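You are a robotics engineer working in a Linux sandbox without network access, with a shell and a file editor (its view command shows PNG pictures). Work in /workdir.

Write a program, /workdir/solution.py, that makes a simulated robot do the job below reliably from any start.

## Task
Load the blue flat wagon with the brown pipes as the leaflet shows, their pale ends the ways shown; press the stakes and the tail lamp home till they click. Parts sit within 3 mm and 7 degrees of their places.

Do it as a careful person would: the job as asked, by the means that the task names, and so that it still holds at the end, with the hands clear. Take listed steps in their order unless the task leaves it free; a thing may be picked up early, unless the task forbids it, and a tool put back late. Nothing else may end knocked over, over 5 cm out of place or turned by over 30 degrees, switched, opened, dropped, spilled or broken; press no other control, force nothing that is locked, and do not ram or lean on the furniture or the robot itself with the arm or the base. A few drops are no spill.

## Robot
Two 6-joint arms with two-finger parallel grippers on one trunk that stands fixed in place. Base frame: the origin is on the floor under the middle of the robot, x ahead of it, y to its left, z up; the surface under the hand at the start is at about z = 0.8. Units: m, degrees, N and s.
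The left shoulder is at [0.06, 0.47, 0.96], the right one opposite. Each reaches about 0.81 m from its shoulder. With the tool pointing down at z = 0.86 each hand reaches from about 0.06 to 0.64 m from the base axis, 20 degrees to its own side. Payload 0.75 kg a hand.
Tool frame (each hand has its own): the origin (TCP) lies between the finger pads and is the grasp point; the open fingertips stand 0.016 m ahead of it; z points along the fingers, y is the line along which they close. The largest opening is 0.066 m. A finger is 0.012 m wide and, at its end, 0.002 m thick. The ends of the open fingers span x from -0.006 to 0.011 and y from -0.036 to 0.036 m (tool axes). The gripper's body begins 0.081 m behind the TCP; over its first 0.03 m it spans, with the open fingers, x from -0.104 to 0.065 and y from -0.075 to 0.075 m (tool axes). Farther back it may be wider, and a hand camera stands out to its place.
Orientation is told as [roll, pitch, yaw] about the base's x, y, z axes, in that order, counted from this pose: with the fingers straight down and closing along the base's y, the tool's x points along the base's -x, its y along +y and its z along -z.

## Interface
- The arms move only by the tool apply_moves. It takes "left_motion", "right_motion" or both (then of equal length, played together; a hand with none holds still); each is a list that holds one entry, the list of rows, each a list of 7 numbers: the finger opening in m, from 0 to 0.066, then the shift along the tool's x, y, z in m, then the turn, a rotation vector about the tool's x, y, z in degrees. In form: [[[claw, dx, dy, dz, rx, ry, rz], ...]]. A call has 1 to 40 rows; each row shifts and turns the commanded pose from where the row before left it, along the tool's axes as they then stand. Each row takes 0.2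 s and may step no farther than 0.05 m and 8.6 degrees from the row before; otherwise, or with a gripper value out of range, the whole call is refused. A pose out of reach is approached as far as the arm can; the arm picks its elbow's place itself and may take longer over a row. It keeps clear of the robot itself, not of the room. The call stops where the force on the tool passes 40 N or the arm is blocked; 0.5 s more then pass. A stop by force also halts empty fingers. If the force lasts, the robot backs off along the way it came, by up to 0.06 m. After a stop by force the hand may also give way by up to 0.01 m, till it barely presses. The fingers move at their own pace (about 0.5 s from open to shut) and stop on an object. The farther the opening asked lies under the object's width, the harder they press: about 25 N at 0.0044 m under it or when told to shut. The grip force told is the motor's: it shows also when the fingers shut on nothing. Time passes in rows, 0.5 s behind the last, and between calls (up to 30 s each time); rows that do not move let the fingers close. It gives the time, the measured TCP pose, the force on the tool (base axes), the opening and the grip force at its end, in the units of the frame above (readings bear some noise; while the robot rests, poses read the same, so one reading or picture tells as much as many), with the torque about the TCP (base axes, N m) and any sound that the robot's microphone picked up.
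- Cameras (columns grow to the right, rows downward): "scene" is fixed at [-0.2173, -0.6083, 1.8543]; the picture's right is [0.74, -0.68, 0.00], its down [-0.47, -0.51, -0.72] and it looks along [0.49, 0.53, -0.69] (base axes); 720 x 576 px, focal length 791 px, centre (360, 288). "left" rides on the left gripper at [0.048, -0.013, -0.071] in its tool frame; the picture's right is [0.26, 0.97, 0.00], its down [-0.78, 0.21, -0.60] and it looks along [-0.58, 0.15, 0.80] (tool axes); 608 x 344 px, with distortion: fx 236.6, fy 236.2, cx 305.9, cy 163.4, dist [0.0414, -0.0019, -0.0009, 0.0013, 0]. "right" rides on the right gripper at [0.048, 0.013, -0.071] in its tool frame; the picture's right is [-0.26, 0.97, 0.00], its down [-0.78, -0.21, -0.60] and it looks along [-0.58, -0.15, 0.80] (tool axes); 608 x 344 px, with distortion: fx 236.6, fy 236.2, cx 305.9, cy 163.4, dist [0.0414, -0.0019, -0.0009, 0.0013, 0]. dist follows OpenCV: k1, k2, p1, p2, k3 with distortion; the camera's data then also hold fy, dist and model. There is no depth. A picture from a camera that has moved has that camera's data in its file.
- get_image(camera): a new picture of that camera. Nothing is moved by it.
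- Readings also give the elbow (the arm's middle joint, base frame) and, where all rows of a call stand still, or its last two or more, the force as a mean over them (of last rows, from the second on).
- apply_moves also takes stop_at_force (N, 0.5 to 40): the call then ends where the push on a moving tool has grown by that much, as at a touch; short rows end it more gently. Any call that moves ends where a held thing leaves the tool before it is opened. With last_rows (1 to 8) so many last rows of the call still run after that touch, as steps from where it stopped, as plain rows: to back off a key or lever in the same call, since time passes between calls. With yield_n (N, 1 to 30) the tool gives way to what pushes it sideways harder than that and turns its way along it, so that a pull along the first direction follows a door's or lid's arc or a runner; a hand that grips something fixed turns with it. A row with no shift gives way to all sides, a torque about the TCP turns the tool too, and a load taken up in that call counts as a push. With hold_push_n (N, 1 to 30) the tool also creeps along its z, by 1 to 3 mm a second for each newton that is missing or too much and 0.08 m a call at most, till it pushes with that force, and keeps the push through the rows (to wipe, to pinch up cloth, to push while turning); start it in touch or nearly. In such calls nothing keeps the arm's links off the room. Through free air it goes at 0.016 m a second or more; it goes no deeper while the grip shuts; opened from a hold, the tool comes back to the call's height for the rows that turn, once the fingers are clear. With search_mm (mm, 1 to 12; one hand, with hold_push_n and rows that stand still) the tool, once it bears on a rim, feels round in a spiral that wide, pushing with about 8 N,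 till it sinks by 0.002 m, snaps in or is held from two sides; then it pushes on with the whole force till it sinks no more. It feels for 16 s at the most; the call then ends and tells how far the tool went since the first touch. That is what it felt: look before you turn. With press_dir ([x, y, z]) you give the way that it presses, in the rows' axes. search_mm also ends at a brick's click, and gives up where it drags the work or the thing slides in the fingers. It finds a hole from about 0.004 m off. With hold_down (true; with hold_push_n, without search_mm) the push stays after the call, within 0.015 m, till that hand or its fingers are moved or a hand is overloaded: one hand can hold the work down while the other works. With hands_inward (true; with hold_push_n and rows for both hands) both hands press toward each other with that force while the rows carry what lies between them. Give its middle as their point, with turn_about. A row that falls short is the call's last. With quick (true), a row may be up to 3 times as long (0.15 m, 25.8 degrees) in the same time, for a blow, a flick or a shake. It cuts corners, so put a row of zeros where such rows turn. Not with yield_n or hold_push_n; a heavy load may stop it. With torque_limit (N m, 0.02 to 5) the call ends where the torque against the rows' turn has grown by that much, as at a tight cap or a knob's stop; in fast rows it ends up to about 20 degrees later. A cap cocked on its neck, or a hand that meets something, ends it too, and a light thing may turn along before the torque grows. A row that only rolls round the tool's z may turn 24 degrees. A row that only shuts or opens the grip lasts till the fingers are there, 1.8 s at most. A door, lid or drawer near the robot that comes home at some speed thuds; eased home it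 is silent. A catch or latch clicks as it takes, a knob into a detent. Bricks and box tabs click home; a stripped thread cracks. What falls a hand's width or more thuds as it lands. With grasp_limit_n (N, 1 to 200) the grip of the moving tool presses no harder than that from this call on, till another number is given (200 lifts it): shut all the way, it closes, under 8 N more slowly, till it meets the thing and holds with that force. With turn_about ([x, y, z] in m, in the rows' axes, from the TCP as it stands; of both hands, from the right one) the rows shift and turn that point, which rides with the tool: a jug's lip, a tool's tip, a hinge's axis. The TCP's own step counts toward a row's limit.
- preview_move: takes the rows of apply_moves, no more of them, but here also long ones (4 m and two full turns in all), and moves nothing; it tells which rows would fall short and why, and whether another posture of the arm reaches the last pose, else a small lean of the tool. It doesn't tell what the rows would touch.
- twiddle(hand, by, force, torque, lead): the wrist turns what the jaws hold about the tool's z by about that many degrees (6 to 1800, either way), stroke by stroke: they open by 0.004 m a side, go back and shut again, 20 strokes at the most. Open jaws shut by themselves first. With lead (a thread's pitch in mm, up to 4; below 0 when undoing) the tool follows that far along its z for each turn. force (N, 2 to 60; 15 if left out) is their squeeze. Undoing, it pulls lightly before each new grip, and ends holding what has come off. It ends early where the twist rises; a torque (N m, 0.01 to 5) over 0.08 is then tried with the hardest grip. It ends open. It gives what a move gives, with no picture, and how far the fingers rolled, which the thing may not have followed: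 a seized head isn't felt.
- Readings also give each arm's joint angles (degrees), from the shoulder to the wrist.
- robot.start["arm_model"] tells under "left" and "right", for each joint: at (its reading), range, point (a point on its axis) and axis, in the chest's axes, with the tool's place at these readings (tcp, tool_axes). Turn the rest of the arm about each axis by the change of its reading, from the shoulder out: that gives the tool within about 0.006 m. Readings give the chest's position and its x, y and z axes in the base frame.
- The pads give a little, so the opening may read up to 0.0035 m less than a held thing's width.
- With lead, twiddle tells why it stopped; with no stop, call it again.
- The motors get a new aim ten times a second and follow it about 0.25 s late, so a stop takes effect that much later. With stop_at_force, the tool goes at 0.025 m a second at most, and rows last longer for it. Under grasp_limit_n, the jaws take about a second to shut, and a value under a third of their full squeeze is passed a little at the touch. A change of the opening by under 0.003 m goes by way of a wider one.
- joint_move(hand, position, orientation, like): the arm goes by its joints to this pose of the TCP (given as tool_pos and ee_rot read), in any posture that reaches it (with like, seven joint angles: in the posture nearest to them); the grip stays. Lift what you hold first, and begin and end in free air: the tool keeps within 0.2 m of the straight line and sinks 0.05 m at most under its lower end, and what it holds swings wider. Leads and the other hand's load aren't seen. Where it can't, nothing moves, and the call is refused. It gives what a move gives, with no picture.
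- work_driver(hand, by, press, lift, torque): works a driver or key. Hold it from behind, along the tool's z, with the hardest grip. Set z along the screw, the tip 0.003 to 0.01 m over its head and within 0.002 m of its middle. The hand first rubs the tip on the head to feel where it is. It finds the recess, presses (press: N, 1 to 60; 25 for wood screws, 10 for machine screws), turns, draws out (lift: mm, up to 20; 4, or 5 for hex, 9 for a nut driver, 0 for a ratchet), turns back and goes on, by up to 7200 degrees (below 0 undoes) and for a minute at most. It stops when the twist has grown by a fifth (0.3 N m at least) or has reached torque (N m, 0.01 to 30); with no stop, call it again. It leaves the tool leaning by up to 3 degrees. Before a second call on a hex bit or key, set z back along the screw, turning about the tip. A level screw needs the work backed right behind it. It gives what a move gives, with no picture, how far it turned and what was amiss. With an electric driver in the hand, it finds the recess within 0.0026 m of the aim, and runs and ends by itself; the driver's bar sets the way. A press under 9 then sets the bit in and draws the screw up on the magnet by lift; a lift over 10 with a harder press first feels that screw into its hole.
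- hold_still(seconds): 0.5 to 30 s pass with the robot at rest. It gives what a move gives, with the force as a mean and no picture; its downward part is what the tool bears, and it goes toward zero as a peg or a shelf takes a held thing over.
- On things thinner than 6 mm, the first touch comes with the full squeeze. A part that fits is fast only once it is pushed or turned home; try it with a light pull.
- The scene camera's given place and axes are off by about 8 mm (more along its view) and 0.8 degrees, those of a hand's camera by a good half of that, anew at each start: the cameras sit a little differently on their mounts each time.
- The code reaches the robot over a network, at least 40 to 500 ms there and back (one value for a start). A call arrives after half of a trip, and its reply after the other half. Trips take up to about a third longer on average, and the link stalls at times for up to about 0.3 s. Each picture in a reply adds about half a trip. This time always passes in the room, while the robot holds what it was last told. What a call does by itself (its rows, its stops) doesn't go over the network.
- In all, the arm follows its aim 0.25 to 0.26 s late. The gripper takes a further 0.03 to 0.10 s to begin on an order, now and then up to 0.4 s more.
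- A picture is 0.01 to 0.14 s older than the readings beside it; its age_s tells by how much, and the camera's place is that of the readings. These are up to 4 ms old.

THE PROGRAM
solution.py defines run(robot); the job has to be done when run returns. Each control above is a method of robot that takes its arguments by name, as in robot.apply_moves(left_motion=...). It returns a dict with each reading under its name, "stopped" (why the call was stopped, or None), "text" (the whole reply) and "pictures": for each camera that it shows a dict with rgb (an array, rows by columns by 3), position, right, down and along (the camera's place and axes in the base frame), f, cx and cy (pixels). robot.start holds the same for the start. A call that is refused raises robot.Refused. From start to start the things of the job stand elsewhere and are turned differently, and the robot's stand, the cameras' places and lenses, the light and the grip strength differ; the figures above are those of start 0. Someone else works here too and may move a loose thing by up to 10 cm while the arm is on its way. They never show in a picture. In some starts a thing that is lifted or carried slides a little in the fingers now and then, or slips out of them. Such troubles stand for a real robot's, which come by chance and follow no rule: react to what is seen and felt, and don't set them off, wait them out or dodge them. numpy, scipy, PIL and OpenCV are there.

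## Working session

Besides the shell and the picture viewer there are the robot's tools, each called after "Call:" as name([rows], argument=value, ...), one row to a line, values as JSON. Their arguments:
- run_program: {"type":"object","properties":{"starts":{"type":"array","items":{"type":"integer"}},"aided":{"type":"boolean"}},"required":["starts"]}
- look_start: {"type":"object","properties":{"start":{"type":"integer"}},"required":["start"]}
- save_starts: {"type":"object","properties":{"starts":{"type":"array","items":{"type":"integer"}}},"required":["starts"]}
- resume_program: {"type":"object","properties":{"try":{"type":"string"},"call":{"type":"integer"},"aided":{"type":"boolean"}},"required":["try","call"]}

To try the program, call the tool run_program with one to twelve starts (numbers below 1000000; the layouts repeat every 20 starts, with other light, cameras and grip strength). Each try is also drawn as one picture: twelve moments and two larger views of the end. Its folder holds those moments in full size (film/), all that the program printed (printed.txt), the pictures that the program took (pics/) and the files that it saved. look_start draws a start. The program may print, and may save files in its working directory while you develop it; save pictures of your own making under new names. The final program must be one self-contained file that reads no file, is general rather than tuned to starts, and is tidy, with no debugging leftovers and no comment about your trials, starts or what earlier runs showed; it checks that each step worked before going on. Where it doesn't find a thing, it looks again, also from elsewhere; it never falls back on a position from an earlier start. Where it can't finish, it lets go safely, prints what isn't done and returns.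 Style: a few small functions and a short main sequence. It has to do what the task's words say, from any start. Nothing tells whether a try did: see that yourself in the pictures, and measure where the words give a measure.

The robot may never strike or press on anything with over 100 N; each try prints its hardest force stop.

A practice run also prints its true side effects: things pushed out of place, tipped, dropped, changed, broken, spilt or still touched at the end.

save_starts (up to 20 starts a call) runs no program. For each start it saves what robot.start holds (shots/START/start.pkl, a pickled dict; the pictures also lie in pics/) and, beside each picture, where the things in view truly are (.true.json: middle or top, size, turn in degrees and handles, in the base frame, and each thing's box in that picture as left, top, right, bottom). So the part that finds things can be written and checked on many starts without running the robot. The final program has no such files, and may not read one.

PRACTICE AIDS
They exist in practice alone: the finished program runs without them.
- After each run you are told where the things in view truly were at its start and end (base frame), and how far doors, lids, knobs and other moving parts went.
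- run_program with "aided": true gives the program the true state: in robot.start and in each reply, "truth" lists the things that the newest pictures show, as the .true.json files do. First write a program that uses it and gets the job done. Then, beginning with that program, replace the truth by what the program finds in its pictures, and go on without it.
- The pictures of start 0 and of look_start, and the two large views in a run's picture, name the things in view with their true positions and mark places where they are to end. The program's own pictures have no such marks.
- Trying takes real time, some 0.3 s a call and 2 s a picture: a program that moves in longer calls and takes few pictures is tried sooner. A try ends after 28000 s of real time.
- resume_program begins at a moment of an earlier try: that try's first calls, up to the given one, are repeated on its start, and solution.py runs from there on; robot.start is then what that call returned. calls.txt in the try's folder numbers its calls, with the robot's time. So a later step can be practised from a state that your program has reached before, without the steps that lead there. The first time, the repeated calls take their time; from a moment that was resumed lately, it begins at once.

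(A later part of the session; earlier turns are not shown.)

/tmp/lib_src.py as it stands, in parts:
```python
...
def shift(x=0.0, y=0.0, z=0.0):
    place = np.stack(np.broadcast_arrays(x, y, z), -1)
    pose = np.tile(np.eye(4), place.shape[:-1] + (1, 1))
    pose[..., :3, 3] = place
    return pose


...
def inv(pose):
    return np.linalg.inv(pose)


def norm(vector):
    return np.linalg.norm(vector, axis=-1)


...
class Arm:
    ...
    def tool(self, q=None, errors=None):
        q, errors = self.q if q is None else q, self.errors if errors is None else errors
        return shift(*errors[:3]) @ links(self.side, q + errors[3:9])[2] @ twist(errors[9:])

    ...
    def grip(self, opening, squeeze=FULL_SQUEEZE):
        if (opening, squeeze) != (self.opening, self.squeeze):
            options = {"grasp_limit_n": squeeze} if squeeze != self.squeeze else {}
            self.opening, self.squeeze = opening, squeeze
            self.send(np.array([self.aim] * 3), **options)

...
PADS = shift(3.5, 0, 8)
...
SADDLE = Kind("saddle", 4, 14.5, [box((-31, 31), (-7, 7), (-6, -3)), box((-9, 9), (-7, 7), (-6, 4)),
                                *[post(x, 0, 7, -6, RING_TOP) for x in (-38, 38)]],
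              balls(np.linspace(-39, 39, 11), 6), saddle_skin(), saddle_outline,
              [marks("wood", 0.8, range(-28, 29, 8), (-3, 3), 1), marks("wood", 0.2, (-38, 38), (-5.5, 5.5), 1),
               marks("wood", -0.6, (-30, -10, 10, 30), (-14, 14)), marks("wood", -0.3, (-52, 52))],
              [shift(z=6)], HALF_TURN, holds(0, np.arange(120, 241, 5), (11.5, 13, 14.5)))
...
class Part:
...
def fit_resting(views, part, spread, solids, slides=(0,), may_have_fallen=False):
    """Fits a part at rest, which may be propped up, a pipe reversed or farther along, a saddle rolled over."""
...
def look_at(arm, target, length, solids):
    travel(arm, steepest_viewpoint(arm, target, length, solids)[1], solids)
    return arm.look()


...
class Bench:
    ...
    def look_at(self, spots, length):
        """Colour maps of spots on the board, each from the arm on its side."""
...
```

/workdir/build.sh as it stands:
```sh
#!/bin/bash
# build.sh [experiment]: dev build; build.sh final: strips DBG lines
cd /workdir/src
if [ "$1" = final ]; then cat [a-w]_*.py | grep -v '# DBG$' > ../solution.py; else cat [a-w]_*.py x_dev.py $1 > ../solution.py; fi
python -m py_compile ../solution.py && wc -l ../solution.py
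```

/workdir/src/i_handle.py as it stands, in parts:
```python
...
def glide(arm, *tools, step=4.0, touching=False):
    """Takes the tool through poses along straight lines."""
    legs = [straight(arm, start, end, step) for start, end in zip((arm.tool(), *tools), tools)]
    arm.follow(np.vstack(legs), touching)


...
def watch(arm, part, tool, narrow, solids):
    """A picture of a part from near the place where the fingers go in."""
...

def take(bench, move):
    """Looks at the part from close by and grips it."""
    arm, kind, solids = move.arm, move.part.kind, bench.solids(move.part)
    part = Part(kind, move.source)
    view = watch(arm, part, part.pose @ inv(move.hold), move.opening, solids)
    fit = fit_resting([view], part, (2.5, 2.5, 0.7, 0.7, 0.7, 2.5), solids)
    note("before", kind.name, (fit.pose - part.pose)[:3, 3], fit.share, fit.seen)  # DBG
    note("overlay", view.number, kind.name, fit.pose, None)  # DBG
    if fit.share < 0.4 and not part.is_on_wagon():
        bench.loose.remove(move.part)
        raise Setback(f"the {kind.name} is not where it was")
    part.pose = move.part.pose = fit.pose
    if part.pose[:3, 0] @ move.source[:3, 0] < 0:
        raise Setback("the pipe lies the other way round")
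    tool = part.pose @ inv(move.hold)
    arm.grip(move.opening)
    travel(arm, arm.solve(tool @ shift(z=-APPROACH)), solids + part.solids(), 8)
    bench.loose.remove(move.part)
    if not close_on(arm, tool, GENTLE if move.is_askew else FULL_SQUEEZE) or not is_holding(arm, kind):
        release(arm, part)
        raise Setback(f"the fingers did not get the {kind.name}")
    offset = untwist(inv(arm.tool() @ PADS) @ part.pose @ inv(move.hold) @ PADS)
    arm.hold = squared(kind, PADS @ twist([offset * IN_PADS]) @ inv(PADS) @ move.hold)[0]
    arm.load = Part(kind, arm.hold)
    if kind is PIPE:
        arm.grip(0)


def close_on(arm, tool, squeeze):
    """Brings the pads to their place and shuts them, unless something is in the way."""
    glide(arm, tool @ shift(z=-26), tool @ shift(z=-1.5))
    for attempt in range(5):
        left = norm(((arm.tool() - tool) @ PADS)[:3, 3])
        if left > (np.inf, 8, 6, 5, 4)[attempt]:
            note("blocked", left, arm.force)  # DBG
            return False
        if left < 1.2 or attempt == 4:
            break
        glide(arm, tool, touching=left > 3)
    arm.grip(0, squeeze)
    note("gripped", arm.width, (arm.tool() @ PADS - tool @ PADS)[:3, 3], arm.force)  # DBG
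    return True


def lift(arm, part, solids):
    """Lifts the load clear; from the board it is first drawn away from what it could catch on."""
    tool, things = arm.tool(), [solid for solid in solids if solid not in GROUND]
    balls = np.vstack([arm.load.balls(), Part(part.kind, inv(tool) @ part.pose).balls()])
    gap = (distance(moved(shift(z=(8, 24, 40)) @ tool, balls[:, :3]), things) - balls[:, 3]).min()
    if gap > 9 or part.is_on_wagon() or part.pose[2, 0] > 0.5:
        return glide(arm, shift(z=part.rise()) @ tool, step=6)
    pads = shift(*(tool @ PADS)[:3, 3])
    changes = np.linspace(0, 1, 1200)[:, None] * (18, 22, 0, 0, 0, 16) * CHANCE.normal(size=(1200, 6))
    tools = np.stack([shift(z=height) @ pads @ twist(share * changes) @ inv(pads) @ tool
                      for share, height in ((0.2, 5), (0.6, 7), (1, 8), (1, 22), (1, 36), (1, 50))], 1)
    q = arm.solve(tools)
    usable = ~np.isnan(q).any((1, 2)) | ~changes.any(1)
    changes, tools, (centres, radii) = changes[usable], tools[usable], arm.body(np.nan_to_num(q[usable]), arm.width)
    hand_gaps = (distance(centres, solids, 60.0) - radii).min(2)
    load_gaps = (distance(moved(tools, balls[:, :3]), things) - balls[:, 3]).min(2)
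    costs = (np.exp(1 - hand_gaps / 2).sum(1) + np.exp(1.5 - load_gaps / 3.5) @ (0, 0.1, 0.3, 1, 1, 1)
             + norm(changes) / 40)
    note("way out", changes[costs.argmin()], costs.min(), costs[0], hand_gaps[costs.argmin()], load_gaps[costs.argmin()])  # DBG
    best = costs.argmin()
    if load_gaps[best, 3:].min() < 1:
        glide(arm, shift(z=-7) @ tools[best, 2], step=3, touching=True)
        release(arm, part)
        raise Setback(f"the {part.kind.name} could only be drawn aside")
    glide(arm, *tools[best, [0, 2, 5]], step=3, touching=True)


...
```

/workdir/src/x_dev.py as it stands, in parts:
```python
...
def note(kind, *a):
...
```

```bash
cd /workdir; cat dev/n1.py; cat dev/lg.sh; cat dev/tt.py; cat dev/d2.py | head -40; grep -h "blocked" runs/028_*/log.txt | head -20; grep -h " before saddle" runs/028_*/log.txt | awk '{print $5,$6,$7,$8,$9}' | sort -k5 -n | head -20
```

```text
# distance left after each approach move of every grip
import sys,glob; sys.path.insert(0,'/workdir/tools'); sys.path.insert(0,'/workdir/dev')
from d2 import *
seqs=[]
for d in sorted(sum((glob.glob(f'/workdir/runs/{p}_start*') for p in sys.argv[1:]),[])):
    run=d.split('/')[-1]; N=notes(run); F=[]
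    for r in N:
        if r[0]=='before': F=[]
        if r[0]=='follow':
            side=-1 if r[1]=='left' else 1; e=((links(side,r[4])[2]-links(side,r[2])[2])@PADS)[:3,3]; F.append((norm(e),r[4]-r[2],r[3],r[8]))
        if r[0] in('gripped','blocked'):
            seqs.append([f[0] for f in F[1:]])
            if r[0]=='blocked' and norm(r[2])<4.5:
                print(run,np.round(seqs[-1],1))
                for f in F[-4:]: print('     ',f[1].round(2),f[2].astype(int),f[3])
for k in range(5):
    v=np.array([s[k] for s in seqs if len(s)>k]); print(k,len(v),np.percentile(v,[25,50,75,90]).round(1))
print('final',np.percentile([s[-1] for s in seqs],[25,50,75,90,97]).round(1))
#!/bin/bash
# lg.sh run [from] [to]: compact log
awk -v a=${2:-0} -v b=${3:-99999} '$1>=a && $1<=b' /workdir/runs/$1/log.txt | grep -Ev "${X:- (view|wagon|calibrated|search|fingers|settled|lifted) }" | sed -E "s/apply_moves \{'heard': '([a-z ]*)'\}.*/\1/; s/([0-9]\.[0-9])0\b/\1/g; s/\.0\b//g; s/\b0\././g; s/ None//; s/^([0-9]+) [0-9]+ /\1 /" | cut -c1-${W:-150}
# true poses per view: only the parts that changed
import sys; sys.path.insert(0,'/workdir/tools'); sys.path.insert(0,'/workdir/dev')
from d2 import *
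run=sys.argv[1].replace('s','_start'); s=int(run.split('start')[1]); A,V,N=load(run); kind=sys.argv[2]; seen=[]
for n in sorted(V):
    L=[(np.round(c).astype(int).tolist(),round(y),round(t.get('tilt',0))) for k,c,y,t in true_parts(s,V[n].truth) if k==kind]
    new=[l for l in L if not any(np.abs(np.subtract(l[0],o[0])).max()<=1 and abs(l[1]-o[1])<=1 and abs(l[2]-o[2])<=1 for o in seen[-60:])]
    seen+=new
    if new and int(sys.argv[3])<=n<=int(sys.argv[4]): print(n,' '.join(str(l).replace(',','') for l in new),end=' | ')
print()
import sys; sys.path.insert(0,'/workdir/tools')
from dv import *
KN={k.name:k for k in KINDS}
def true_pose(name,c,yaw):
    if name in('stake','lamp'): return shift(*c)@UPRIGHT
    return shift(*c)@spin('z',yaw)
def crop(v,pose,k,half,zoom,over=True):
    u=v.project(pose[:3,3]); im=cv2.resize(v.rgb[:,:,::-1],None,fx=zoom,fy=zoom,interpolation=cv2.INTER_CUBIC)
    if over:
        e=k.outline((inv(pose)@v.pose)[:3,3]); P=moved(pose,e[:,:3]); P=P[v.sees(P,[s.at(pose) for s in k.solids])]
        dots(v,P,im,zoom,r=0)
    im=cv2.copyMakeBorder(im,*[half*zoom]*4,0); x,y=(u*zoom).astype(int)
    return im[y:y+2*half*zoom,x:x+2*half*zoom]
if __name__=='__main__':
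    A,V,N=load('008_start0')
    mont([label(cv2.resize(V[n].rgb[:,:,::-1],None,fx=1,fy=1),n) for n in (25,27,29,31,33,37,123,125,127)],'/tmp/a.png',3)
69 184 blocked 4.22 [1.10 1.00 5.90]
94 262 blocked 10.53 [3.60 -0.30 8.20]
146 415 blocked 5.16 [6.60 0.30 7.20]
173 509 blocked 4.89 [-7.80 5.20 2.40]
437 1066 blocked 4.57 [1.50 -1.30 -0.70]
68 185 blocked 4.81 [1.70 0.70 3.40]
380 908 blocked 4.39 [1.40 -2.20 -1.10]
[-3.62 -1.33 -0.07] 0.51 0.41
[-4.82 -1.20 0.07] 0.67 0.43
[0.24 -0.15 0.03] 0.59 0.47
[-0.20 0.61 0.15] 0.70 0.52
[0.84 0.29 -0.13] 0.67 0.55
[0.04 -0.17 0.10] 0.62 0.58
[-0.56 -0.30 0.01] 0.71 0.66
[0.05 -0.16 0.07] 0.72 0.66
[0.27 -0.12 0.09] 0.74 0.68
[0.18 -0.05 0.05] 0.74 0.78
[-0.35 -0.48 -0.03] 0.74 0.80
[-1.69 1.55 -0.16] 0.74 0.80
[0.14 0.41 0.33] 0.69 0.82
[0.49 0.61 0.37] 0.67 0.82
[0.12 -0.03 -0.10] 0.72 0.83
[0.28 -0.39 0.24] 0.73 0.83
[-0.20 -0.25 -0.20] 0.73 0.85
[0.96 -1.13 -0.07] 0.70 0.85
[-0.24 0.16 -0.01] 0.74 0.86
[-0.48 0.13 0.26] 0.69 0.86
```

```bash
cd /workdir; cat > /tmp/e.py <<'EOF'
import sys; sys.path.insert(0,'/workdir/tools'); from ed import *
cut('i_handle.py','def close_on(','def lift(','''def close_on(arm, tool, squeeze):
    """Brings the pads to their place and shuts them, unless something is in the way."""
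    glide(arm, tool @ shift(z=-26), tool @ shift(z=-1.5))
    aim = tool
    for attempt, (enough, too_far) in enumerate(((1.2, np.inf), (1.2, 8), (1.4, 7), (1.8, 6), (2.5, 5), (3.5, 3.5))):
        left = ((tool - arm.tool()) @ PADS)[:3, 3]
        if norm(left) <= enough:
            break
        if norm(left) > too_far:
            note("blocked", left, arm.force)  # DBG
            return False
        aim = shift(*0.5 * (attempt > 0) * np.clip(left, -2.5, 2.5)) @ aim
        glide(arm, aim, touching=attempt > 0 or norm(left) > 3)
    arm.grip(0, squeeze)
    note("gripped", arm.width, attempt, (arm.tool() @ PADS - tool @ PADS)[:3, 3], arm.force)  # DBG
    return True


''')
sub('i_handle.py','''def take(bench, move):
    """Looks at the part from close by and grips it."""
    arm, kind, solids = move.arm, move.part.kind, bench.solids(move.part)
    part = Part(kind, move.source)
    view = watch(arm, part, part.pose @ inv(move.hold), move.opening, solids)
    fit = fit_resting([view], part, (2.5, 2.5, 0.7, 0.7, 0.7, 2.5), solids)
    note("before", kind.name, (fit.pose - part.pose)[:3, 3], fit.share, fit.seen)  # DBG
    note("overlay", view.number, kind.name, fit.pose, None)  # DBG
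''','''def look_closely(move, part, solids):
    """Fits a part that is about to be taken; where much of it is hidden, also from above."""
    arm, spread = move.arm, (2.5, 2.5, 0.7, 0.7, 0.7, 2.5)
    views = [watch(arm, part, part.pose @ inv(move.hold), move.opening, solids)]
    fit = fit_resting(views, part, spread, solids)
    if fit.seen < 0.6 and part.kind is SADDLE:
        note("first", (fit.pose - part.pose)[:3, 3], fit.share, fit.seen)  # DBG
        with contextlib.suppress(Setback):
            views.append(look_at(arm, part.pose[:3, 3], (150, 190, 230), solids + part.solids()))
            fit = fit_resting(views, part, spread, solids)
    note("before", part.kind.name, (fit.pose - part.pose)[:3, 3], fit.share, fit.seen)  # DBG
    note("overlay", views[0].number, part.kind.name, fit.pose, None)  # DBG
    return fit


def take(bench, move):
    """Looks at the part from close by and grips it."""
    arm, kind, solids = move.arm, move.part.kind, bench.solids(move.part)
    part = Part(kind, move.source)
    fit = look_closely(move, part, solids)
''')
EOF
python /tmp/e.py && ./build.sh
```

```text
1900 ../solution.py
```

Call:
run_program(starts=[120,122,123,124,125,128])

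```text
start 120: the program ran to its end; ended at 2012 s after 728 calls; force stops 0; side effects: none; picture: runs/031_start120/film.png
truly, at the start (base frame, m): brown pipe middle [0.33, -0.13, 0.83], turned -90.0 degrees; brown pipe middle [0.377, -0.13, 0.83], turned -90.0 degrees; wooden saddle middle [0.568, 0.113, 0.82], turned 28.0 degrees; wooden saddle middle [0.349, 0.04, 0.82], turned -85.0 degrees; brown pipe middle [0.424, -0.13, 0.83], turned -90.0 degrees; brown pipe middle [0.471, -0.13, 0.83], turned -90.0 degrees; wooden saddle middle [0.544, 0.012, 0.82], turned 2.0 degrees; wooden saddle middle [0.396, -0.017, 0.82], turned 89.0 degrees; brown pipe middle [0.518, -0.13, 0.83], turned -90.0 degrees; brown pipe middle [0.565, -0.13, 0.83], turned -90.0 degrees; yellow stake middle [0.35, 0.325, 0.854], turned -90.0 degrees; yellow stake middle [0.35, 0.279, 0.854], turned -90.0 degrees; yellow stake middle [0.35, 0.233, 0.854], turned -90.0 degrees; yellow stake middle [0.35, 0.187, 0.854], turned -90.0 degrees; red tail lamp middle [0.361, 0.438, 0.826], turned 168.0 degrees; blue flat wagon middle [0.492, 0.096, 0.855], turned -90.0 degrees
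truly, at the end (base frame, m): brown pipe middle [0.51, 0.095, 0.881], turned -90.0 degrees; brown pipe middle [0.473, 0.095, 0.881], turned -90.0 degrees; wooden saddle middle [0.492, 0.053, 0.898], turned 90.0 degrees; wooden saddle middle [0.492, 0.137, 0.898], turned -90.0 degrees; brown pipe middle [0.511, 0.097, 0.908], turned 90.0 degrees; brown pipe middle [0.474, 0.096, 0.908], turned 90.0 degrees; wooden saddle middle [0.492, 0.138, 0.925], turned -90.0 degrees; wooden saddle middle [0.493, 0.054, 0.925], turned 90.0 degrees; brown pipe middle [0.474, 0.096, 0.935], turned -90.0 degrees; brown pipe middle [0.511, 0.096, 0.935], turned -90.0 degrees; yellow stake middle [0.454, 0.054, 0.906], turned -113.0 degrees; yellow stake middle [0.53, 0.137, 0.906], turned -114.0 degrees; yellow stake middle [0.454, 0.138, 0.906], turned -91.0 degrees; yellow stake middle [0.53, 0.053, 0.906], turned -102.0 degrees; red tail lamp middle [0.492, -0.004, 0.879], turned 168.0 degrees; leaflet middle [0.493, 0.446, 0.947], turned -90.0 degrees
truly, parts that move: signal arm turns from 0 (shut) to 45 (open) degrees: -0 at the start, -0 to -0 on the way, -0 at the end; blue flat wagon second wheelset turns from 0 (shut) to 360 (open) degrees: -0 at the start, -1.8 to 2.9 on the way, -1.8 at the end; blue flat wagon first wheelset turns from 0 (shut) to 360 (open) degrees: -0 at the start, -2.5 to 0.9 on the way, -0.9 at the end; signal lever turns from 0 (shut) to 45 (open) degrees: -0 at the start, -0 to -0 on the way, -0 at the end; bucket knob turns from 0 (shut) to 90 (open) degrees: 0 at the start, 0 to 0 on the way, 0 at the end; green locomotive second wheelset turns from 0 (shut) to 360 (open) degrees: -0 at the start, -0 to -0 on the way, -0 at the end; boom knob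 turns from 0 (shut) to 90 (open) degrees: 0 at the start, 0 to 0 on the way, 0 at the end
Setback: the fingers did not get the saddle.
Setback: the place is out of reach.
Setback: the saddle is not where it was.
Setback: the fingers did not get the saddle.
Setback: the left arm was stopped (stopped in row 13 (left hand): the held thing left the tool; the commanded pose is now the measured one).
Setback: the saddle could only be drawn aside.
A saddle that was put on the wagon shows neither there nor anywhere else.
2012 728 191

start 122: the program ran to its end; ended at 1025 s after 460 calls; force stops 0; side effects: none; picture: runs/031_start122/film.png
truly, at the start (base frame, m): brown pipe middle [0.38, -0.08, 0.83], turned -90.0 degrees; brown pipe middle [0.427, -0.08, 0.83], turned -90.0 degrees; wooden saddle middle [0.429, 0.189, 0.82], turned -122.0 degrees; wooden saddle middle [0.414, 0.13, 0.82], turned -90.0 degrees; brown pipe middle [0.474, -0.08, 0.83], turned -90.0 degrees; brown pipe middle [0.521, -0.08, 0.83], turned -90.0 degrees; wooden saddle middle [0.426, 0.071, 0.82], turned 76.0 degrees; wooden saddle middle [0.414, 0.034, 0.82], turned -90.0 degrees; brown pipe middle [0.568, -0.08, 0.83], turned -90.0 degrees; brown pipe middle [0.615, -0.08, 0.83], turned -90.0 degrees; yellow stake middle [0.4, 0.375, 0.854], turned -90.0 degrees; yellow stake middle [0.4, 0.329, 0.854], turned -90.0 degrees; yellow stake middle [0.4, 0.283, 0.854], turned -90.0 degrees; yellow stake middle [0.4, 0.237, 0.854], turned -90.0 degrees; red tail lamp middle [0.391, 0.45, 0.826], turned 25.0 degrees; blue flat wagon middle [0.542, 0.146, 0.855], turned -90.0 degrees
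truly, at the end (base frame, m): brown pipe middle [0.56, 0.146, 0.882], turned -90.0 degrees; brown pipe middle [0.523, 0.145, 0.882], turned -90.0 degrees; wooden saddle middle [0.541, 0.104, 0.898], turned -90.0 degrees; wooden saddle middle [0.542, 0.188, 0.898], turned -90.0 degrees; brown pipe middle [0.56, 0.146, 0.908], turned 90.0 degrees; brown pipe middle [0.523, 0.145, 0.908], turned 90.0 degrees; wooden saddle middle [0.542, 0.103, 0.925], turned 90.0 degrees; wooden saddle middle [0.541, 0.187, 0.925], turned -90.0 degrees; brown pipe middle [0.56, 0.146, 0.935], turned -90.0 degrees; brown pipe middle [0.523, 0.145, 0.935], turned -90.0 degrees; yellow stake middle [0.503, 0.104, 0.906], turned -114.0 degrees; yellow stake middle [0.503, 0.188, 0.906], turned -102.0 degrees; yellow stake middle [0.579, 0.104, 0.906], turned -114.0 degrees; red tail lamp middle [0.541, 0.047, 0.879], turned -102.0 degrees; leaflet middle [0.543, 0.496, 0.947], turned -90.0 degrees; pipe loading board middle [0.497, 0.27, 0.831], turned -90.0 degrees
truly, parts that move: signal arm turns from 0 (shut) to 45 (open) degrees: -0 at the start, -0 to -0 on the way, -0 at the end; blue flat wagon second wheelset turns from 0 (shut) to 360 (open) degrees: -0.2 at the start, -2.7 to 2.3 on the way, -2.7 at the end; signal lever turns from 0 (shut) to 45 (open) degrees: -0 at the start, -0 to -0 on the way, -0 at the end
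Setback: the fingers did not get the lamp.
1025 460 76

start 123: the program ran to its end; ended at 976 s after 424 calls; force stops 0; side effects: none; picture: runs/031_start123/film.png
truly, at the start (base frame, m): brown pipe middle [0.28, -0.13, 0.83], turned -90.0 degrees; brown pipe middle [0.327, -0.13, 0.83], turned -90.0 degrees; wooden saddle middle [0.346, 0.174, 0.82], turned 163.0 degrees; wooden saddle middle [0.314, 0.08, 0.82], turned -90.0 degrees; brown pipe middle [0.374, -0.13, 0.83], turned -90.0 degrees; brown pipe middle [0.421, -0.13, 0.83], turned -90.0 degrees; wooden saddle middle [0.314, 0.032, 0.82], turned -90.0 degrees; wooden saddle middle [0.314, -0.016, 0.82], turned -90.0 degrees; brown pipe middle [0.468, -0.13, 0.83], turned -90.0 degrees; brown pipe middle [0.515, -0.13, 0.83], turned -90.0 degrees; yellow stake middle [0.3, 0.325, 0.854], turned -90.0 degrees; yellow stake middle [0.3, 0.279, 0.854], turned -90.0 degrees; yellow stake middle [0.3, 0.233, 0.854], turned -90.0 degrees; yellow stake middle [0.3, 0.187, 0.854], turned -90.0 degrees; red tail lamp middle [0.314, 0.362, 0.826], turned -169.0 degrees; blue flat wagon middle [0.442, 0.096, 0.855], turned -90.0 degrees
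truly, at the end (base frame, m): brown pipe middle [0.461, 0.094, 0.881], turned -90.0 degrees; brown pipe middle [0.424, 0.095, 0.882], turned -90.0 degrees; wooden saddle middle [0.443, 0.137, 0.925], turned -90.0 degrees; wooden saddle middle [0.443, 0.137, 0.898], turned -90.0 degrees; brown pipe middle [0.461, 0.095, 0.908], turned 90.0 degrees; brown pipe middle [0.424, 0.094, 0.908], turned 90.0 degrees; wooden saddle middle [0.443, 0.053, 0.925], turned -90.0 degrees; wooden saddle middle [0.443, 0.053, 0.898], turned -90.0 degrees; brown pipe middle [0.424, 0.095, 0.935], turned -90.0 degrees; brown pipe middle [0.461, 0.096, 0.935], turned -90.0 degrees; yellow stake middle [0.404, 0.137, 0.906], turned -113.0 degrees; yellow stake middle [0.404, 0.053, 0.906], turned -90.0 degrees; red tail lamp middle [0.443, -0.004, 0.879], turned 179.0 degrees; leaflet middle [0.443, 0.446, 0.947], turned -90.0 degrees; pipe loading board middle [0.397, 0.22, 0.831], turned -90.0 degrees; signal arm middle [0.561, -0.158, 1.0], turned to -0.0 degrees (shut 0.0, open 45.0)
truly, parts that move: blue flat wagon first wheelset turns from 0 (shut) to 360 (open) degrees: -0 at the start, -2.1 to -0 on the way, -2.1 at the end; signal arm turns from 0 (shut) to 45 (open) degrees: -0 at the start, -0 to -0 on the way, -0 at the end; blue flat wagon second wheelset turns from 0 (shut) to 360 (open) degrees: 0 at the start, -2.1 to 2.9 on the way, -2 at the end; signal lever turns from 0 (shut) to 45 (open) degrees: -0 at the start, -0 to -0 on the way, -0 at the end
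975 424 74

start 124: the program ran to its end; ended at 1054 s after 459 calls; force stops 0; side effects: none; picture: runs/031_start124/film.png
truly, at the start (base frame, m): brown pipe middle [0.33, -0.13, 0.83], turned -90.0 degrees; brown pipe middle [0.377, -0.13, 0.83], turned -90.0 degrees; wooden saddle middle [0.364, 0.128, 0.82], turned -90.0 degrees; wooden saddle middle [0.364, 0.08, 0.82], turned -90.0 degrees; brown pipe middle [0.424, -0.13, 0.83], turned -90.0 degrees; brown pipe middle [0.471, -0.13, 0.83], turned -90.0 degrees; wooden saddle middle [0.404, 0.036, 0.82], turned 93.0 degrees; wooden saddle middle [0.364, -0.016, 0.82], turned -90.0 degrees; brown pipe middle [0.518, -0.13, 0.83], turned -90.0 degrees; brown pipe middle [0.565, -0.13, 0.83], turned -90.0 degrees; yellow stake middle [0.35, 0.325, 0.854], turned -90.0 degrees; yellow stake middle [0.35, 0.279, 0.854], turned -90.0 degrees; yellow stake middle [0.35, 0.233, 0.854], turned -90.0 degrees; yellow stake middle [0.35, 0.187, 0.854], turned -90.0 degrees; red tail lamp middle [0.358, 0.455, 0.826], turned -8.0 degrees; pipe loading board middle [0.447, 0.22, 0.831], turned -90.0 degrees
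truly, at the end (base frame, m): brown pipe middle [0.511, 0.097, 0.881], turned -90.0 degrees; brown pipe middle [0.474, 0.095, 0.881], turned -90.0 degrees; wooden saddle middle [0.493, 0.137, 0.898], turned -90.0 degrees; wooden saddle middle [0.493, 0.054, 0.898], turned -90.0 degrees; brown pipe middle [0.474, 0.095, 0.935], turned -90.0 degrees; brown pipe middle [0.511, 0.096, 0.935], turned -90.0 degrees; wooden saddle middle [0.492, 0.054, 0.925], turned 90.0 degrees; wooden saddle middle [0.493, 0.138, 0.925], turned -90.0 degrees; brown pipe middle [0.511, 0.095, 0.908], turned 90.0 degrees; brown pipe middle [0.474, 0.101, 0.908], turned 90.0 degrees; yellow stake middle [0.455, 0.053, 0.906], turned -113.0 degrees; yellow stake middle [0.531, 0.138, 0.906], turned -115.0 degrees; yellow stake middle [0.455, 0.137, 0.906], turned -90.0 degrees; yellow stake middle [0.531, 0.054, 0.906], turned -113.0 degrees; red tail lamp middle [0.493, -0.003, 0.879], turned -20.0 degrees; leaflet middle [0.493, 0.446, 0.947], turned -90.0 degrees
truly, parts that move: signal arm turns from 0 (shut) to 45 (open) degrees: -0 at the start, -0 to -0 on the way, -0 at the end; blue flat wagon second wheelset turns from 0 (shut) to 360 (open) degrees: 1.6 at the start, -1.6 to 3 on the way, 2.7 at the end; signal lever turns from 0 (shut) to 45 (open) degrees: -0 at the start, -0 to -0 on the way, -0 at the end
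Setback: the place is out of reach.
1054 459 131

start 125: the program ran to its end; ended at 1058 s after 435 calls; force stops 0; side effects: none; picture: runs/031_start125/film.png
truly, at the start (base frame, m): brown pipe middle [0.28, -0.13, 0.83], turned -90.0 degrees; brown pipe middle [0.327, -0.13, 0.83], turned -90.0 degrees; wooden saddle middle [0.307, 0.46, 0.82], turned -10.0 degrees; wooden saddle middle [0.314, 0.08, 0.82], turned -90.0 degrees; brown pipe middle [0.374, -0.13, 0.83], turned -90.0 degrees; brown pipe middle [0.421, -0.13, 0.83], turned -90.0 degrees; wooden saddle middle [0.314, 0.032, 0.82], turned -90.0 degrees; wooden saddle middle [0.314, -0.016, 0.82], turned -90.0 degrees; brown pipe middle [0.468, -0.13, 0.83], turned -90.0 degrees; brown pipe middle [0.515, -0.13, 0.83], turned -90.0 degrees; yellow stake middle [0.3, 0.325, 0.854], turned -90.0 degrees; yellow stake middle [0.3, 0.279, 0.854], turned -90.0 degrees; yellow stake middle [0.3, 0.233, 0.854], turned -90.0 degrees; yellow stake middle [0.3, 0.187, 0.854], turned -90.0 degrees; red tail lamp middle [0.36, 0.204, 0.826], turned 172.0 degrees; blue flat wagon middle [0.442, 0.096, 0.855], turned -90.0 degrees
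truly, at the end (base frame, m): brown pipe middle [0.461, 0.095, 0.881], turned -90.0 degrees; brown pipe middle [0.424, 0.095, 0.881], turned -90.0 degrees; wooden saddle middle [0.443, 0.137, 0.925], turned -90.0 degrees; wooden saddle middle [0.443, 0.137, 0.898], turned -90.0 degrees; brown pipe middle [0.462, 0.095, 0.908], turned 90.0 degrees; brown pipe middle [0.425, 0.095, 0.908], turned 90.0 degrees; wooden saddle middle [0.443, 0.053, 0.925], turned -90.0 degrees; wooden saddle middle [0.443, 0.053, 0.898], turned -90.0 degrees; brown pipe middle [0.425, 0.095, 0.935], turned -90.0 degrees; brown pipe middle [0.462, 0.096, 0.935], turned -90.0 degrees; yellow stake middle [0.405, 0.053, 0.906], turned -101.0 degrees; yellow stake middle [0.481, 0.054, 0.906], turned -102.0 degrees; yellow stake middle [0.48, 0.138, 0.906], turned -102.0 degrees; yellow stake middle [0.404, 0.137, 0.906], turned -89.0 degrees; red tail lamp middle [0.443, -0.004, 0.879], turned -128.0 degrees; leaflet middle [0.443, 0.446, 0.947], turned -90.0 degrees
truly, parts that move: signal arm turns from 0 (shut) to 45 (open) degrees: -0 at the start, -0 to -0 on the way, -0 at the end; blue flat wagon second wheelset turns from 0 (shut) to 360 (open) degrees: 2.6 at the start, 1.6 to 2.7 on the way, 1.6 at the end; signal lever turns from 0 (shut) to 45 (open) degrees: -0 at the start, -0 to -0 on the way, -0 at the end
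Setback: the right arm was stopped (stopped in row 14 (right hand): the held thing left the tool; the commanded pose is now the measured one).
1057 435 81

start 128: the program ran to its end; ended at 1322 s after 572 calls; force stops 1, the hardest at 40 N; side effects: none; picture: runs/031_start128/film.png
truly, at the start (base frame, m): brown pipe middle [0.38, -0.03, 0.83], turned -90.0 degrees; brown pipe middle [0.427, -0.03, 0.83], turned -90.0 degrees; wooden saddle middle [0.479, 0.26, 0.82], turned -160.0 degrees; wooden saddle middle [0.628, 0.191, 0.82], turned -149.0 degrees; brown pipe middle [0.474, -0.03, 0.83], turned -90.0 degrees; brown pipe middle [0.521, -0.03, 0.83], turned -90.0 degrees; wooden saddle middle [0.398, 0.214, 0.82], turned -46.0 degrees; wooden saddle middle [0.388, 0.083, 0.82], turned -108.0 degrees; brown pipe middle [0.568, -0.03, 0.83], turned -90.0 degrees; brown pipe middle [0.615, -0.03, 0.83], turned -90.0 degrees; yellow stake middle [0.4, 0.425, 0.854], turned -90.0 degrees; yellow stake middle [0.4, 0.379, 0.854], turned -90.0 degrees; yellow stake middle [0.4, 0.333, 0.854], turned -90.0 degrees; yellow stake middle [0.4, 0.287, 0.854], turned -90.0 degrees; red tail lamp middle [0.38, 0.518, 0.826], turned 18.0 degrees; blue flat wagon middle [0.542, 0.196, 0.855], turned -90.0 degrees
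truly, at the end (base frame, m): brown pipe middle [0.56, 0.194, 0.881], turned -90.0 degrees; brown pipe middle [0.523, 0.194, 0.882], turned -90.0 degrees; wooden saddle middle [0.542, 0.236, 0.925], turned -90.0 degrees; wooden saddle middle [0.542, 0.152, 0.898], turned -90.0 degrees; brown pipe middle [0.561, 0.194, 0.908], turned 90.0 degrees; brown pipe middle [0.524, 0.193, 0.908], turned 90.0 degrees; wooden saddle middle [0.541, 0.152, 0.925], turned -90.0 degrees; wooden saddle middle [0.542, 0.236, 0.898], turned -90.0 degrees; brown pipe middle [0.56, 0.195, 0.935], turned -90.0 degrees; brown pipe middle [0.523, 0.194, 0.935], turned -90.0 degrees; yellow stake middle [0.58, 0.152, 0.906], turned -126.0 degrees; yellow stake middle [0.504, 0.153, 0.906], turned -116.0 degrees; yellow stake middle [0.504, 0.237, 0.906], turned -90.0 degrees; red tail lamp middle [0.541, 0.095, 0.879], turned -81.0 degrees; leaflet middle [0.543, 0.546, 0.947], turned -90.0 degrees; pipe loading board middle [0.497, 0.32, 0.831], turned -90.0 degrees
truly, parts that move: blue flat wagon second wheelset turns from 0 (shut) to 360 (open) degrees: 0 at the start, -1.9 to 2.7 on the way, -0 at the end; signal arm turns from 0 (shut) to 45 (open) degrees: -0 at the start, -0 to -0 on the way, -0 at the end; green locomotive coupling loop turns from 0 (shut) to 50 (open) degrees: -0 at the start, -0 to -0 on the way, -0 at the end; signal lever turns from 0 (shut) to 45 (open) degrees: -0 at the start, -0 to -0 on the way, -0 at the end
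Setback: the saddle is not where it was.
Setback: the left arm was stopped (stopped in row 1 (left hand): the force on the tool passed its limit at 40 N (the readings are from after the stop); the commanded pose is now the measured one).
1322 572 96
```

```bash
cd /workdir; grep -n -E " (plan|inspect|SETBACK|slide|blocked) " runs/031_start124/log.txt | grep -A12 -E "plan pipe" | sed -E 's/^[0-9]+://' | cut -c1-130 | tail -75
```

```text
132 293 plan pipe left 7.26 True [11.31 0.00 3.94] [-162.06 -224.30 16.06] [19.00 0.00 67.60] [-0.00 1.00 -0.00]
149 333 slide 0.70 [0.28 -0.76 -0.90] [5.00 -5.20 -1.30]
150 334 slide 0.70 [0.68 -0.38 0.49] [-5.70 5.30 0.70]
155 344 inspect left pipe [-0.67 1.12 0.11] [0.10 0.00 0.34] 0.72 0.84
155 344 plan pipe left 3.63 True [-66.00 0.00 -0.00] [-114.94 -224.17 16.97] [-19.00 0.00 67.60] [-0.00 1.00 -0.00]
170 377 slide 0.63 [-0.31 0.97 -1.39] [3.30 -3.00 -1.80]
171 378 slide 0.63 [0.17 0.36 -1.01] [2.70 -1.50 -1.30]
176 389 inspect left pipe [0.34 -0.56 -0.05] [0.10 0.00 0.06] 0.73 1.00
176 389 plan saddle left 4.09 True [-2.75 0.00 5.89] [-128.03 -15.48 6.54] [0.00 -42.00 84.10] [-0.00 1.00 -0.00]
197 436 inspect left saddle [-0.38 0.02 -0.91] [-0.00 0.43 -0.25] 0.45 0.83
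197 436 plan saddle left 3.05 True [-1.68 0.00 6.28] [-127.73 32.63 6.63] [0.00 42.00 84.10] [-0.00 1.00 -0.00]
217 479 inspect left saddle [-0.22 -0.04 -0.14] [-0.00 -0.00 -0.08] 0.50 0.82
217 479 plan pipe right 6.54 True [-67.37 0.00 -3.76] [-67.79 -225.48 17.33] [19.00 0.00 94.20] [0.00 1.00 0.00]
230 506 SETBACK the place is out of reach
240 531 plan pipe right 7.66 False [0.00 0.00 0.00] [25.83 -224.09 18.20] [-162.00 -224.00 16.00] [-0.00 1.00 -0.00]
259 578 inspect right pipe [0.22 3.26 0.35] [0.17 -0.00 0.19] 0.73 0.57
259 578 plan pipe left 2.62 True [0.00 0.00 0.00] [-161.78 -220.74 16.35] [19.00 0.00 94.20] [0.00 1.00 0.00]
281 626 inspect left pipe [-0.18 -0.31 0.08] [0.21 -0.00 -0.15] 0.73 0.57
281 626 plan pipe right 7.84 True [-1.37 0.00 3.76] [72.71 -224.93 16.88] [-19.00 0.00 94.20] [-0.00 1.00 -0.00]
299 671 slide -1.37 [-0.62 -0.36 1.42] [5.20 8.60 -0.80]
305 688 inspect left pipe [0.04 0.48 0.34] [0.75 -0.01 -0.55] 0.73 0.62
305 688 plan saddle left 4.52 True [-3.25 0.00 5.63] [-87.76 -59.48 5.79] [0.00 -42.00 110.70] [-0.00 1.00 -0.00]
324 730 inspect left saddle [0.79 0.64 -0.38] [-0.00 0.09 -0.25] 0.49 0.75
324 730 plan saddle left 3.34 True [-1.13 0.00 6.40] [-127.86 -111.89 5.78] [0.00 42.00 110.70] [-0.00 1.00 -0.00]
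345 770 inspect left saddle [0.33 0.41 -0.96] [-0.00 0.23 -0.10] 0.43 0.84
345 770 plan pipe right 7.92 False [78.32 2.11 1.98] [-20.96 -225.05 17.96] [-170.00 -64.00 11.50] [0.21 -0.96 0.19]
366 850 inspect right pipe [16.25 -0.26 0.28] [-11.58 1.19 0.10] 0.73 0.55
366 850 plan pipe left 1.56 True [0.00 0.00 0.00] [-153.75 -64.26 11.78] [19.00 0.00 120.80] [-0.00 1.00 -0.00]
388 897 inspect left pipe [0.31 0.71 0.61] [0.10 0.00 -0.00] 0.69 0.92
388 897 plan pipe right 4.85 True [13.37 0.00 -3.76] [-43.65 -224.08 12.76] [-19.00 0.00 120.80] [0.00 1.00 0.00]
405 935 slide -1.05 [-0.37 0.23 1.12] [5.30 9.20 -0.80]
411 951 inspect left pipe [0.77 0.24 0.08] [-0.58 0.00 -0.10] 0.70 0.75
411 951 plan lamp left 5.73 False [1.50 0.00 0.00] [-135.65 359.04 13.58] [-128.00 -36.00 12.00] [-0.00 1.00 0.00]
433 995 inspect left lamp [-0.95 2.17 0.01] [-0.20 0.27 -0.00] 0.76 1.00
433 995 plan lamp right 2.04 True [1.21 0.00 1.17] [-128.95 -33.83 12.01] [0.00 -99.00 64.40] [-0.00 1.00 0.00]
456 1046 inspect left pipe [-0.30 1.18 0.40] [-0.53 0.00 -0.08] 0.70 1.00
458 1048 inspect left pipe [0.53 -0.06 0.79] [-0.45 0.00 0.14] 0.69 1.00
```

```bash
cd /workdir; W=140 dev/lg.sh 031_start124 217 240;  W=140 dev/lg.sh 031_start124 281 345; cat dev/ov2.py
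```

```text
217 local [-.31 -.31 -.33 -.1 -.14 -.18] 155.45 .54
217 inspect left saddle [-.22 -.04 -.14] [-0 -0 -.08] .5 .82
217 plan pipe right 6.54 True [-67.37 0 -3.76] [-67.79 -225.48 17.33] [19 0 94.2] [0 1 0]
220 before pipe [-.08 .81 -.04] .74 .34
225 gripped 20.9 1 [-.59 .18 .51] [-2.6 -6.3 .6]
227 reply apply_moves {'stopped': 'stopped in row 8 (right hand): the held thing left the tool; the commanded pose is now the measured one',
230 SETBACK the place is out of reach
240 found pipe [-43.65 -224.08 12.76] [.01 -1 -0] 0 .78 .61 .38
240 plan pipe right 7.66 False [0 0 0] [25.83 -224.09 18.2] [-162 -224 16] [-0 1 -0]
281 local [-.74 -.46 .18 -.03 -.03 -.23] 198.26 .56
281 inspect left pipe [-.18 -.31 .08] [.21 -0 -.15] .73 .57
281 plan pipe right 7.84 True [-1.37 0 3.76] [72.71 -224.93 16.88] [-19 0 94.2] [-0 1 -0]
285 before pipe [-.14 .65 -.12] .67 .79
290 gripped 20.9 1 [.91 -.24 -.31] [-3 .3 4.1]
294 inhand [-.56 -1.62 .51] .66 43.29 23.49 slid [-4.17 .39 1.17] .65 47.09 25.49
294 local [-.33 -.25 -.65 -.07 -.16 -.33] 67.81 .51
295 lower [20] [.41 -.1 22.8] [.2 .9 1.4]
296 inhand [-.19 -.76 -.14] .48 23.66 8.96 slid [-3.14 1.18 .17] .49 24.78 9.48
296 local [-.21 .62 -.46 .13 -.25 -.48] 103.18 .66
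297 lower [6] [-1.46 -1.22 2.72] [-3 -6.2 .3]
298 lower [-.5] [.24 1.37 4.4] [-1.6 -3 .9]
299 slide -1.37 [-.62 -.36 1.42] [5.2 8.6 -.8]
305 local [-.49 -.31 -.67 -.12 -.1 -.2] 150.82 .55
305 inspect left pipe [.04 .48 .34] [.75 -.01 -.55] .73 .62
305 plan saddle left 4.52 True [-3.25 0 5.63] [-87.76 -59.48 5.79] [0 -42 110.7] [-0 1 -0]
308 before saddle [-.39 .24 .19] .71 .95
312 gripped 12.9 0 [.87 .17 .07] [-2 3.6 1]
312 way out [-17.07 1.94 -0 -0 -0 -1.74] .68 12.32 [7.2 9.2 10.2 18 18 18] [10.61 17.42 24.23 17.1 15.73 16.24]
315 inhand [-.94 .47 .15] .43 47.72 14.72 slid [-.98 .61 .08] .44 48.1 15.1
315 local [-.96 .31 .5 .12 0 .01] 82.37 .55
316 lower [32.3] [1.68 -.22 32.39] [4.6 -5.7 .2]
317 inhand [-.63 .08 .13] .43 46.91 13.91 slid [-.88 .66 -.11] .42 46.74 13.74
317 local [-1.11 .41 .16 .21 .01 -.04] 80.31 .59
318 lower [29.3 17.3] [.09 -.93 19.79] [1.5 -.2 1.4]
319 lower [3 -2] [1.49 .26 .97] [-.8 -.3 2.7]
324 local [-.25 .48 -.38 .06 -.06 .02] 173.09 .54
324 inspect left saddle [.79 .64 -.38] [-0 .09 -.25] .49 .75
324 plan saddle left 3.34 True [-1.13 0 6.4] [-127.86 -111.89 5.78] [0 42 110.7] [-0 1 -0]
327 before saddle [-.02 .11 .21] .73 .86
333 gripped 12.9 2 [.81 -.89 1.98] [4.1 -5.5 -.1]
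336 inhand [-.09 -1.68 .01] .53 54.6 23.4 slid [.59 -3.34 1.14] .54 55.69 24.49
336 local [-.83 1.06 -.89 -.02 -.17 -.11] 69.45 .63
337 lower [32.3] [-.1 -.96 33.17] [5.6 -5.6 .2]
338 inhand [-.02 -1.77 -.14] .57 59.51 28.31 slid [.34 -3.05 .91] .58 60.37 29.17
338 local [-.9 1.03 -.78 -.05 -.19 -.11] 70.21 .57
339 lower [29.3 17.3] [-.03 -.98 18.66] [.9 -1.1 1.9]
340 lower [3 -2] [.2 -1.1 1.47] [1.3 -2.4 7.9]
345 local [-.29 -.63 -1.01 -.04 -.07 -.04] 116.27 .51
345 inspect left saddle [.33 .41 -.96] [-0 .23 -.1] .43 .84
345 pinch left 10.08 6.14 [15.4 -67.49 -3.25 -48.03 24.19] 27.8 -22.46 33.13
345 pinch right 2.84 1.13 [81.01 104.97 11.75 15.3 6.68] 31.22 14.65 35.39
345 pinch left 7.79 5.82 [-67.74 -58.86 33.26 -30.14 17.2] 28.32 -25.5 24.75
345 pinch right 6.42 3.37 [81.92 68.44 -31.03 21.78 19.63] 28.59 -18.51 26.62
345 plan pipe right 7.92 False [78.32 2.11 1.98] [-20.96 -225.05 17.96] [-170 -64 11.5] [.21 -.96 .19]
import sys; sys.path.insert(0,'/workdir/tools'); sys.path.insert(0,'/workdir/dev')
from d2 import *
# ov2.py cols zoom half run:n ...   crops round the overlaid part
cols=int(sys.argv[1]); k=float(sys.argv[2]); h=int(sys.argv[3]); ims=[]; C={}
for a in sys.argv[4:]:
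    run,n=a.split(':'); n=int(n); run=run.replace('s','_start')
    if run not in C: C[run]=load(run)
    A,V,N=C[run]; O={r[1]:r for r in N if r[0]=='overlay'}
    n=max(m for m in V if m<=n); v=V[n]; v.pose=v.pose0; im=cv2.resize(v.rgb[:,:,::-1],None,fx=k,fy=k,interpolation=cv2.INTER_CUBIC); c=np.array([304,172])
    if n in O:
        _,_,name,pose,W=O[n]; p=Part(KN[name],pose); r=int(k>2.9)
        dots(v,p.edges(v,[],np.eye(4))[0][:,:3],im,k,r=r); c=v.project(pose[:3,3])
        if W is not None: P=moved(W,WAGON_OUTLINE[:,:3]); dots(v,P[v.sees(P,WAGON+p.solids())],im,k,(255,0,255),r)
    hy=min(h*3//4,172); x,y=int(np.clip(c[0],h,608-h)),int(np.clip(c[1],hy,344-hy))
    ims.append(label(im[int((y-hy)*k):int((y-hy)*k)+int(2*hy*k),int((x-h)*k):int((x-h)*k)+int(2*h*k)].copy(),a))
mont(ims,'/tmp/a.png',cols)
```

```bash
cd /workdir; python dev/ov2.py 2 2.4 170 031s124:281 031s124:305 031s124:324 031s124:345 031s124:388 031s124:458
```

```text
(no output)
```

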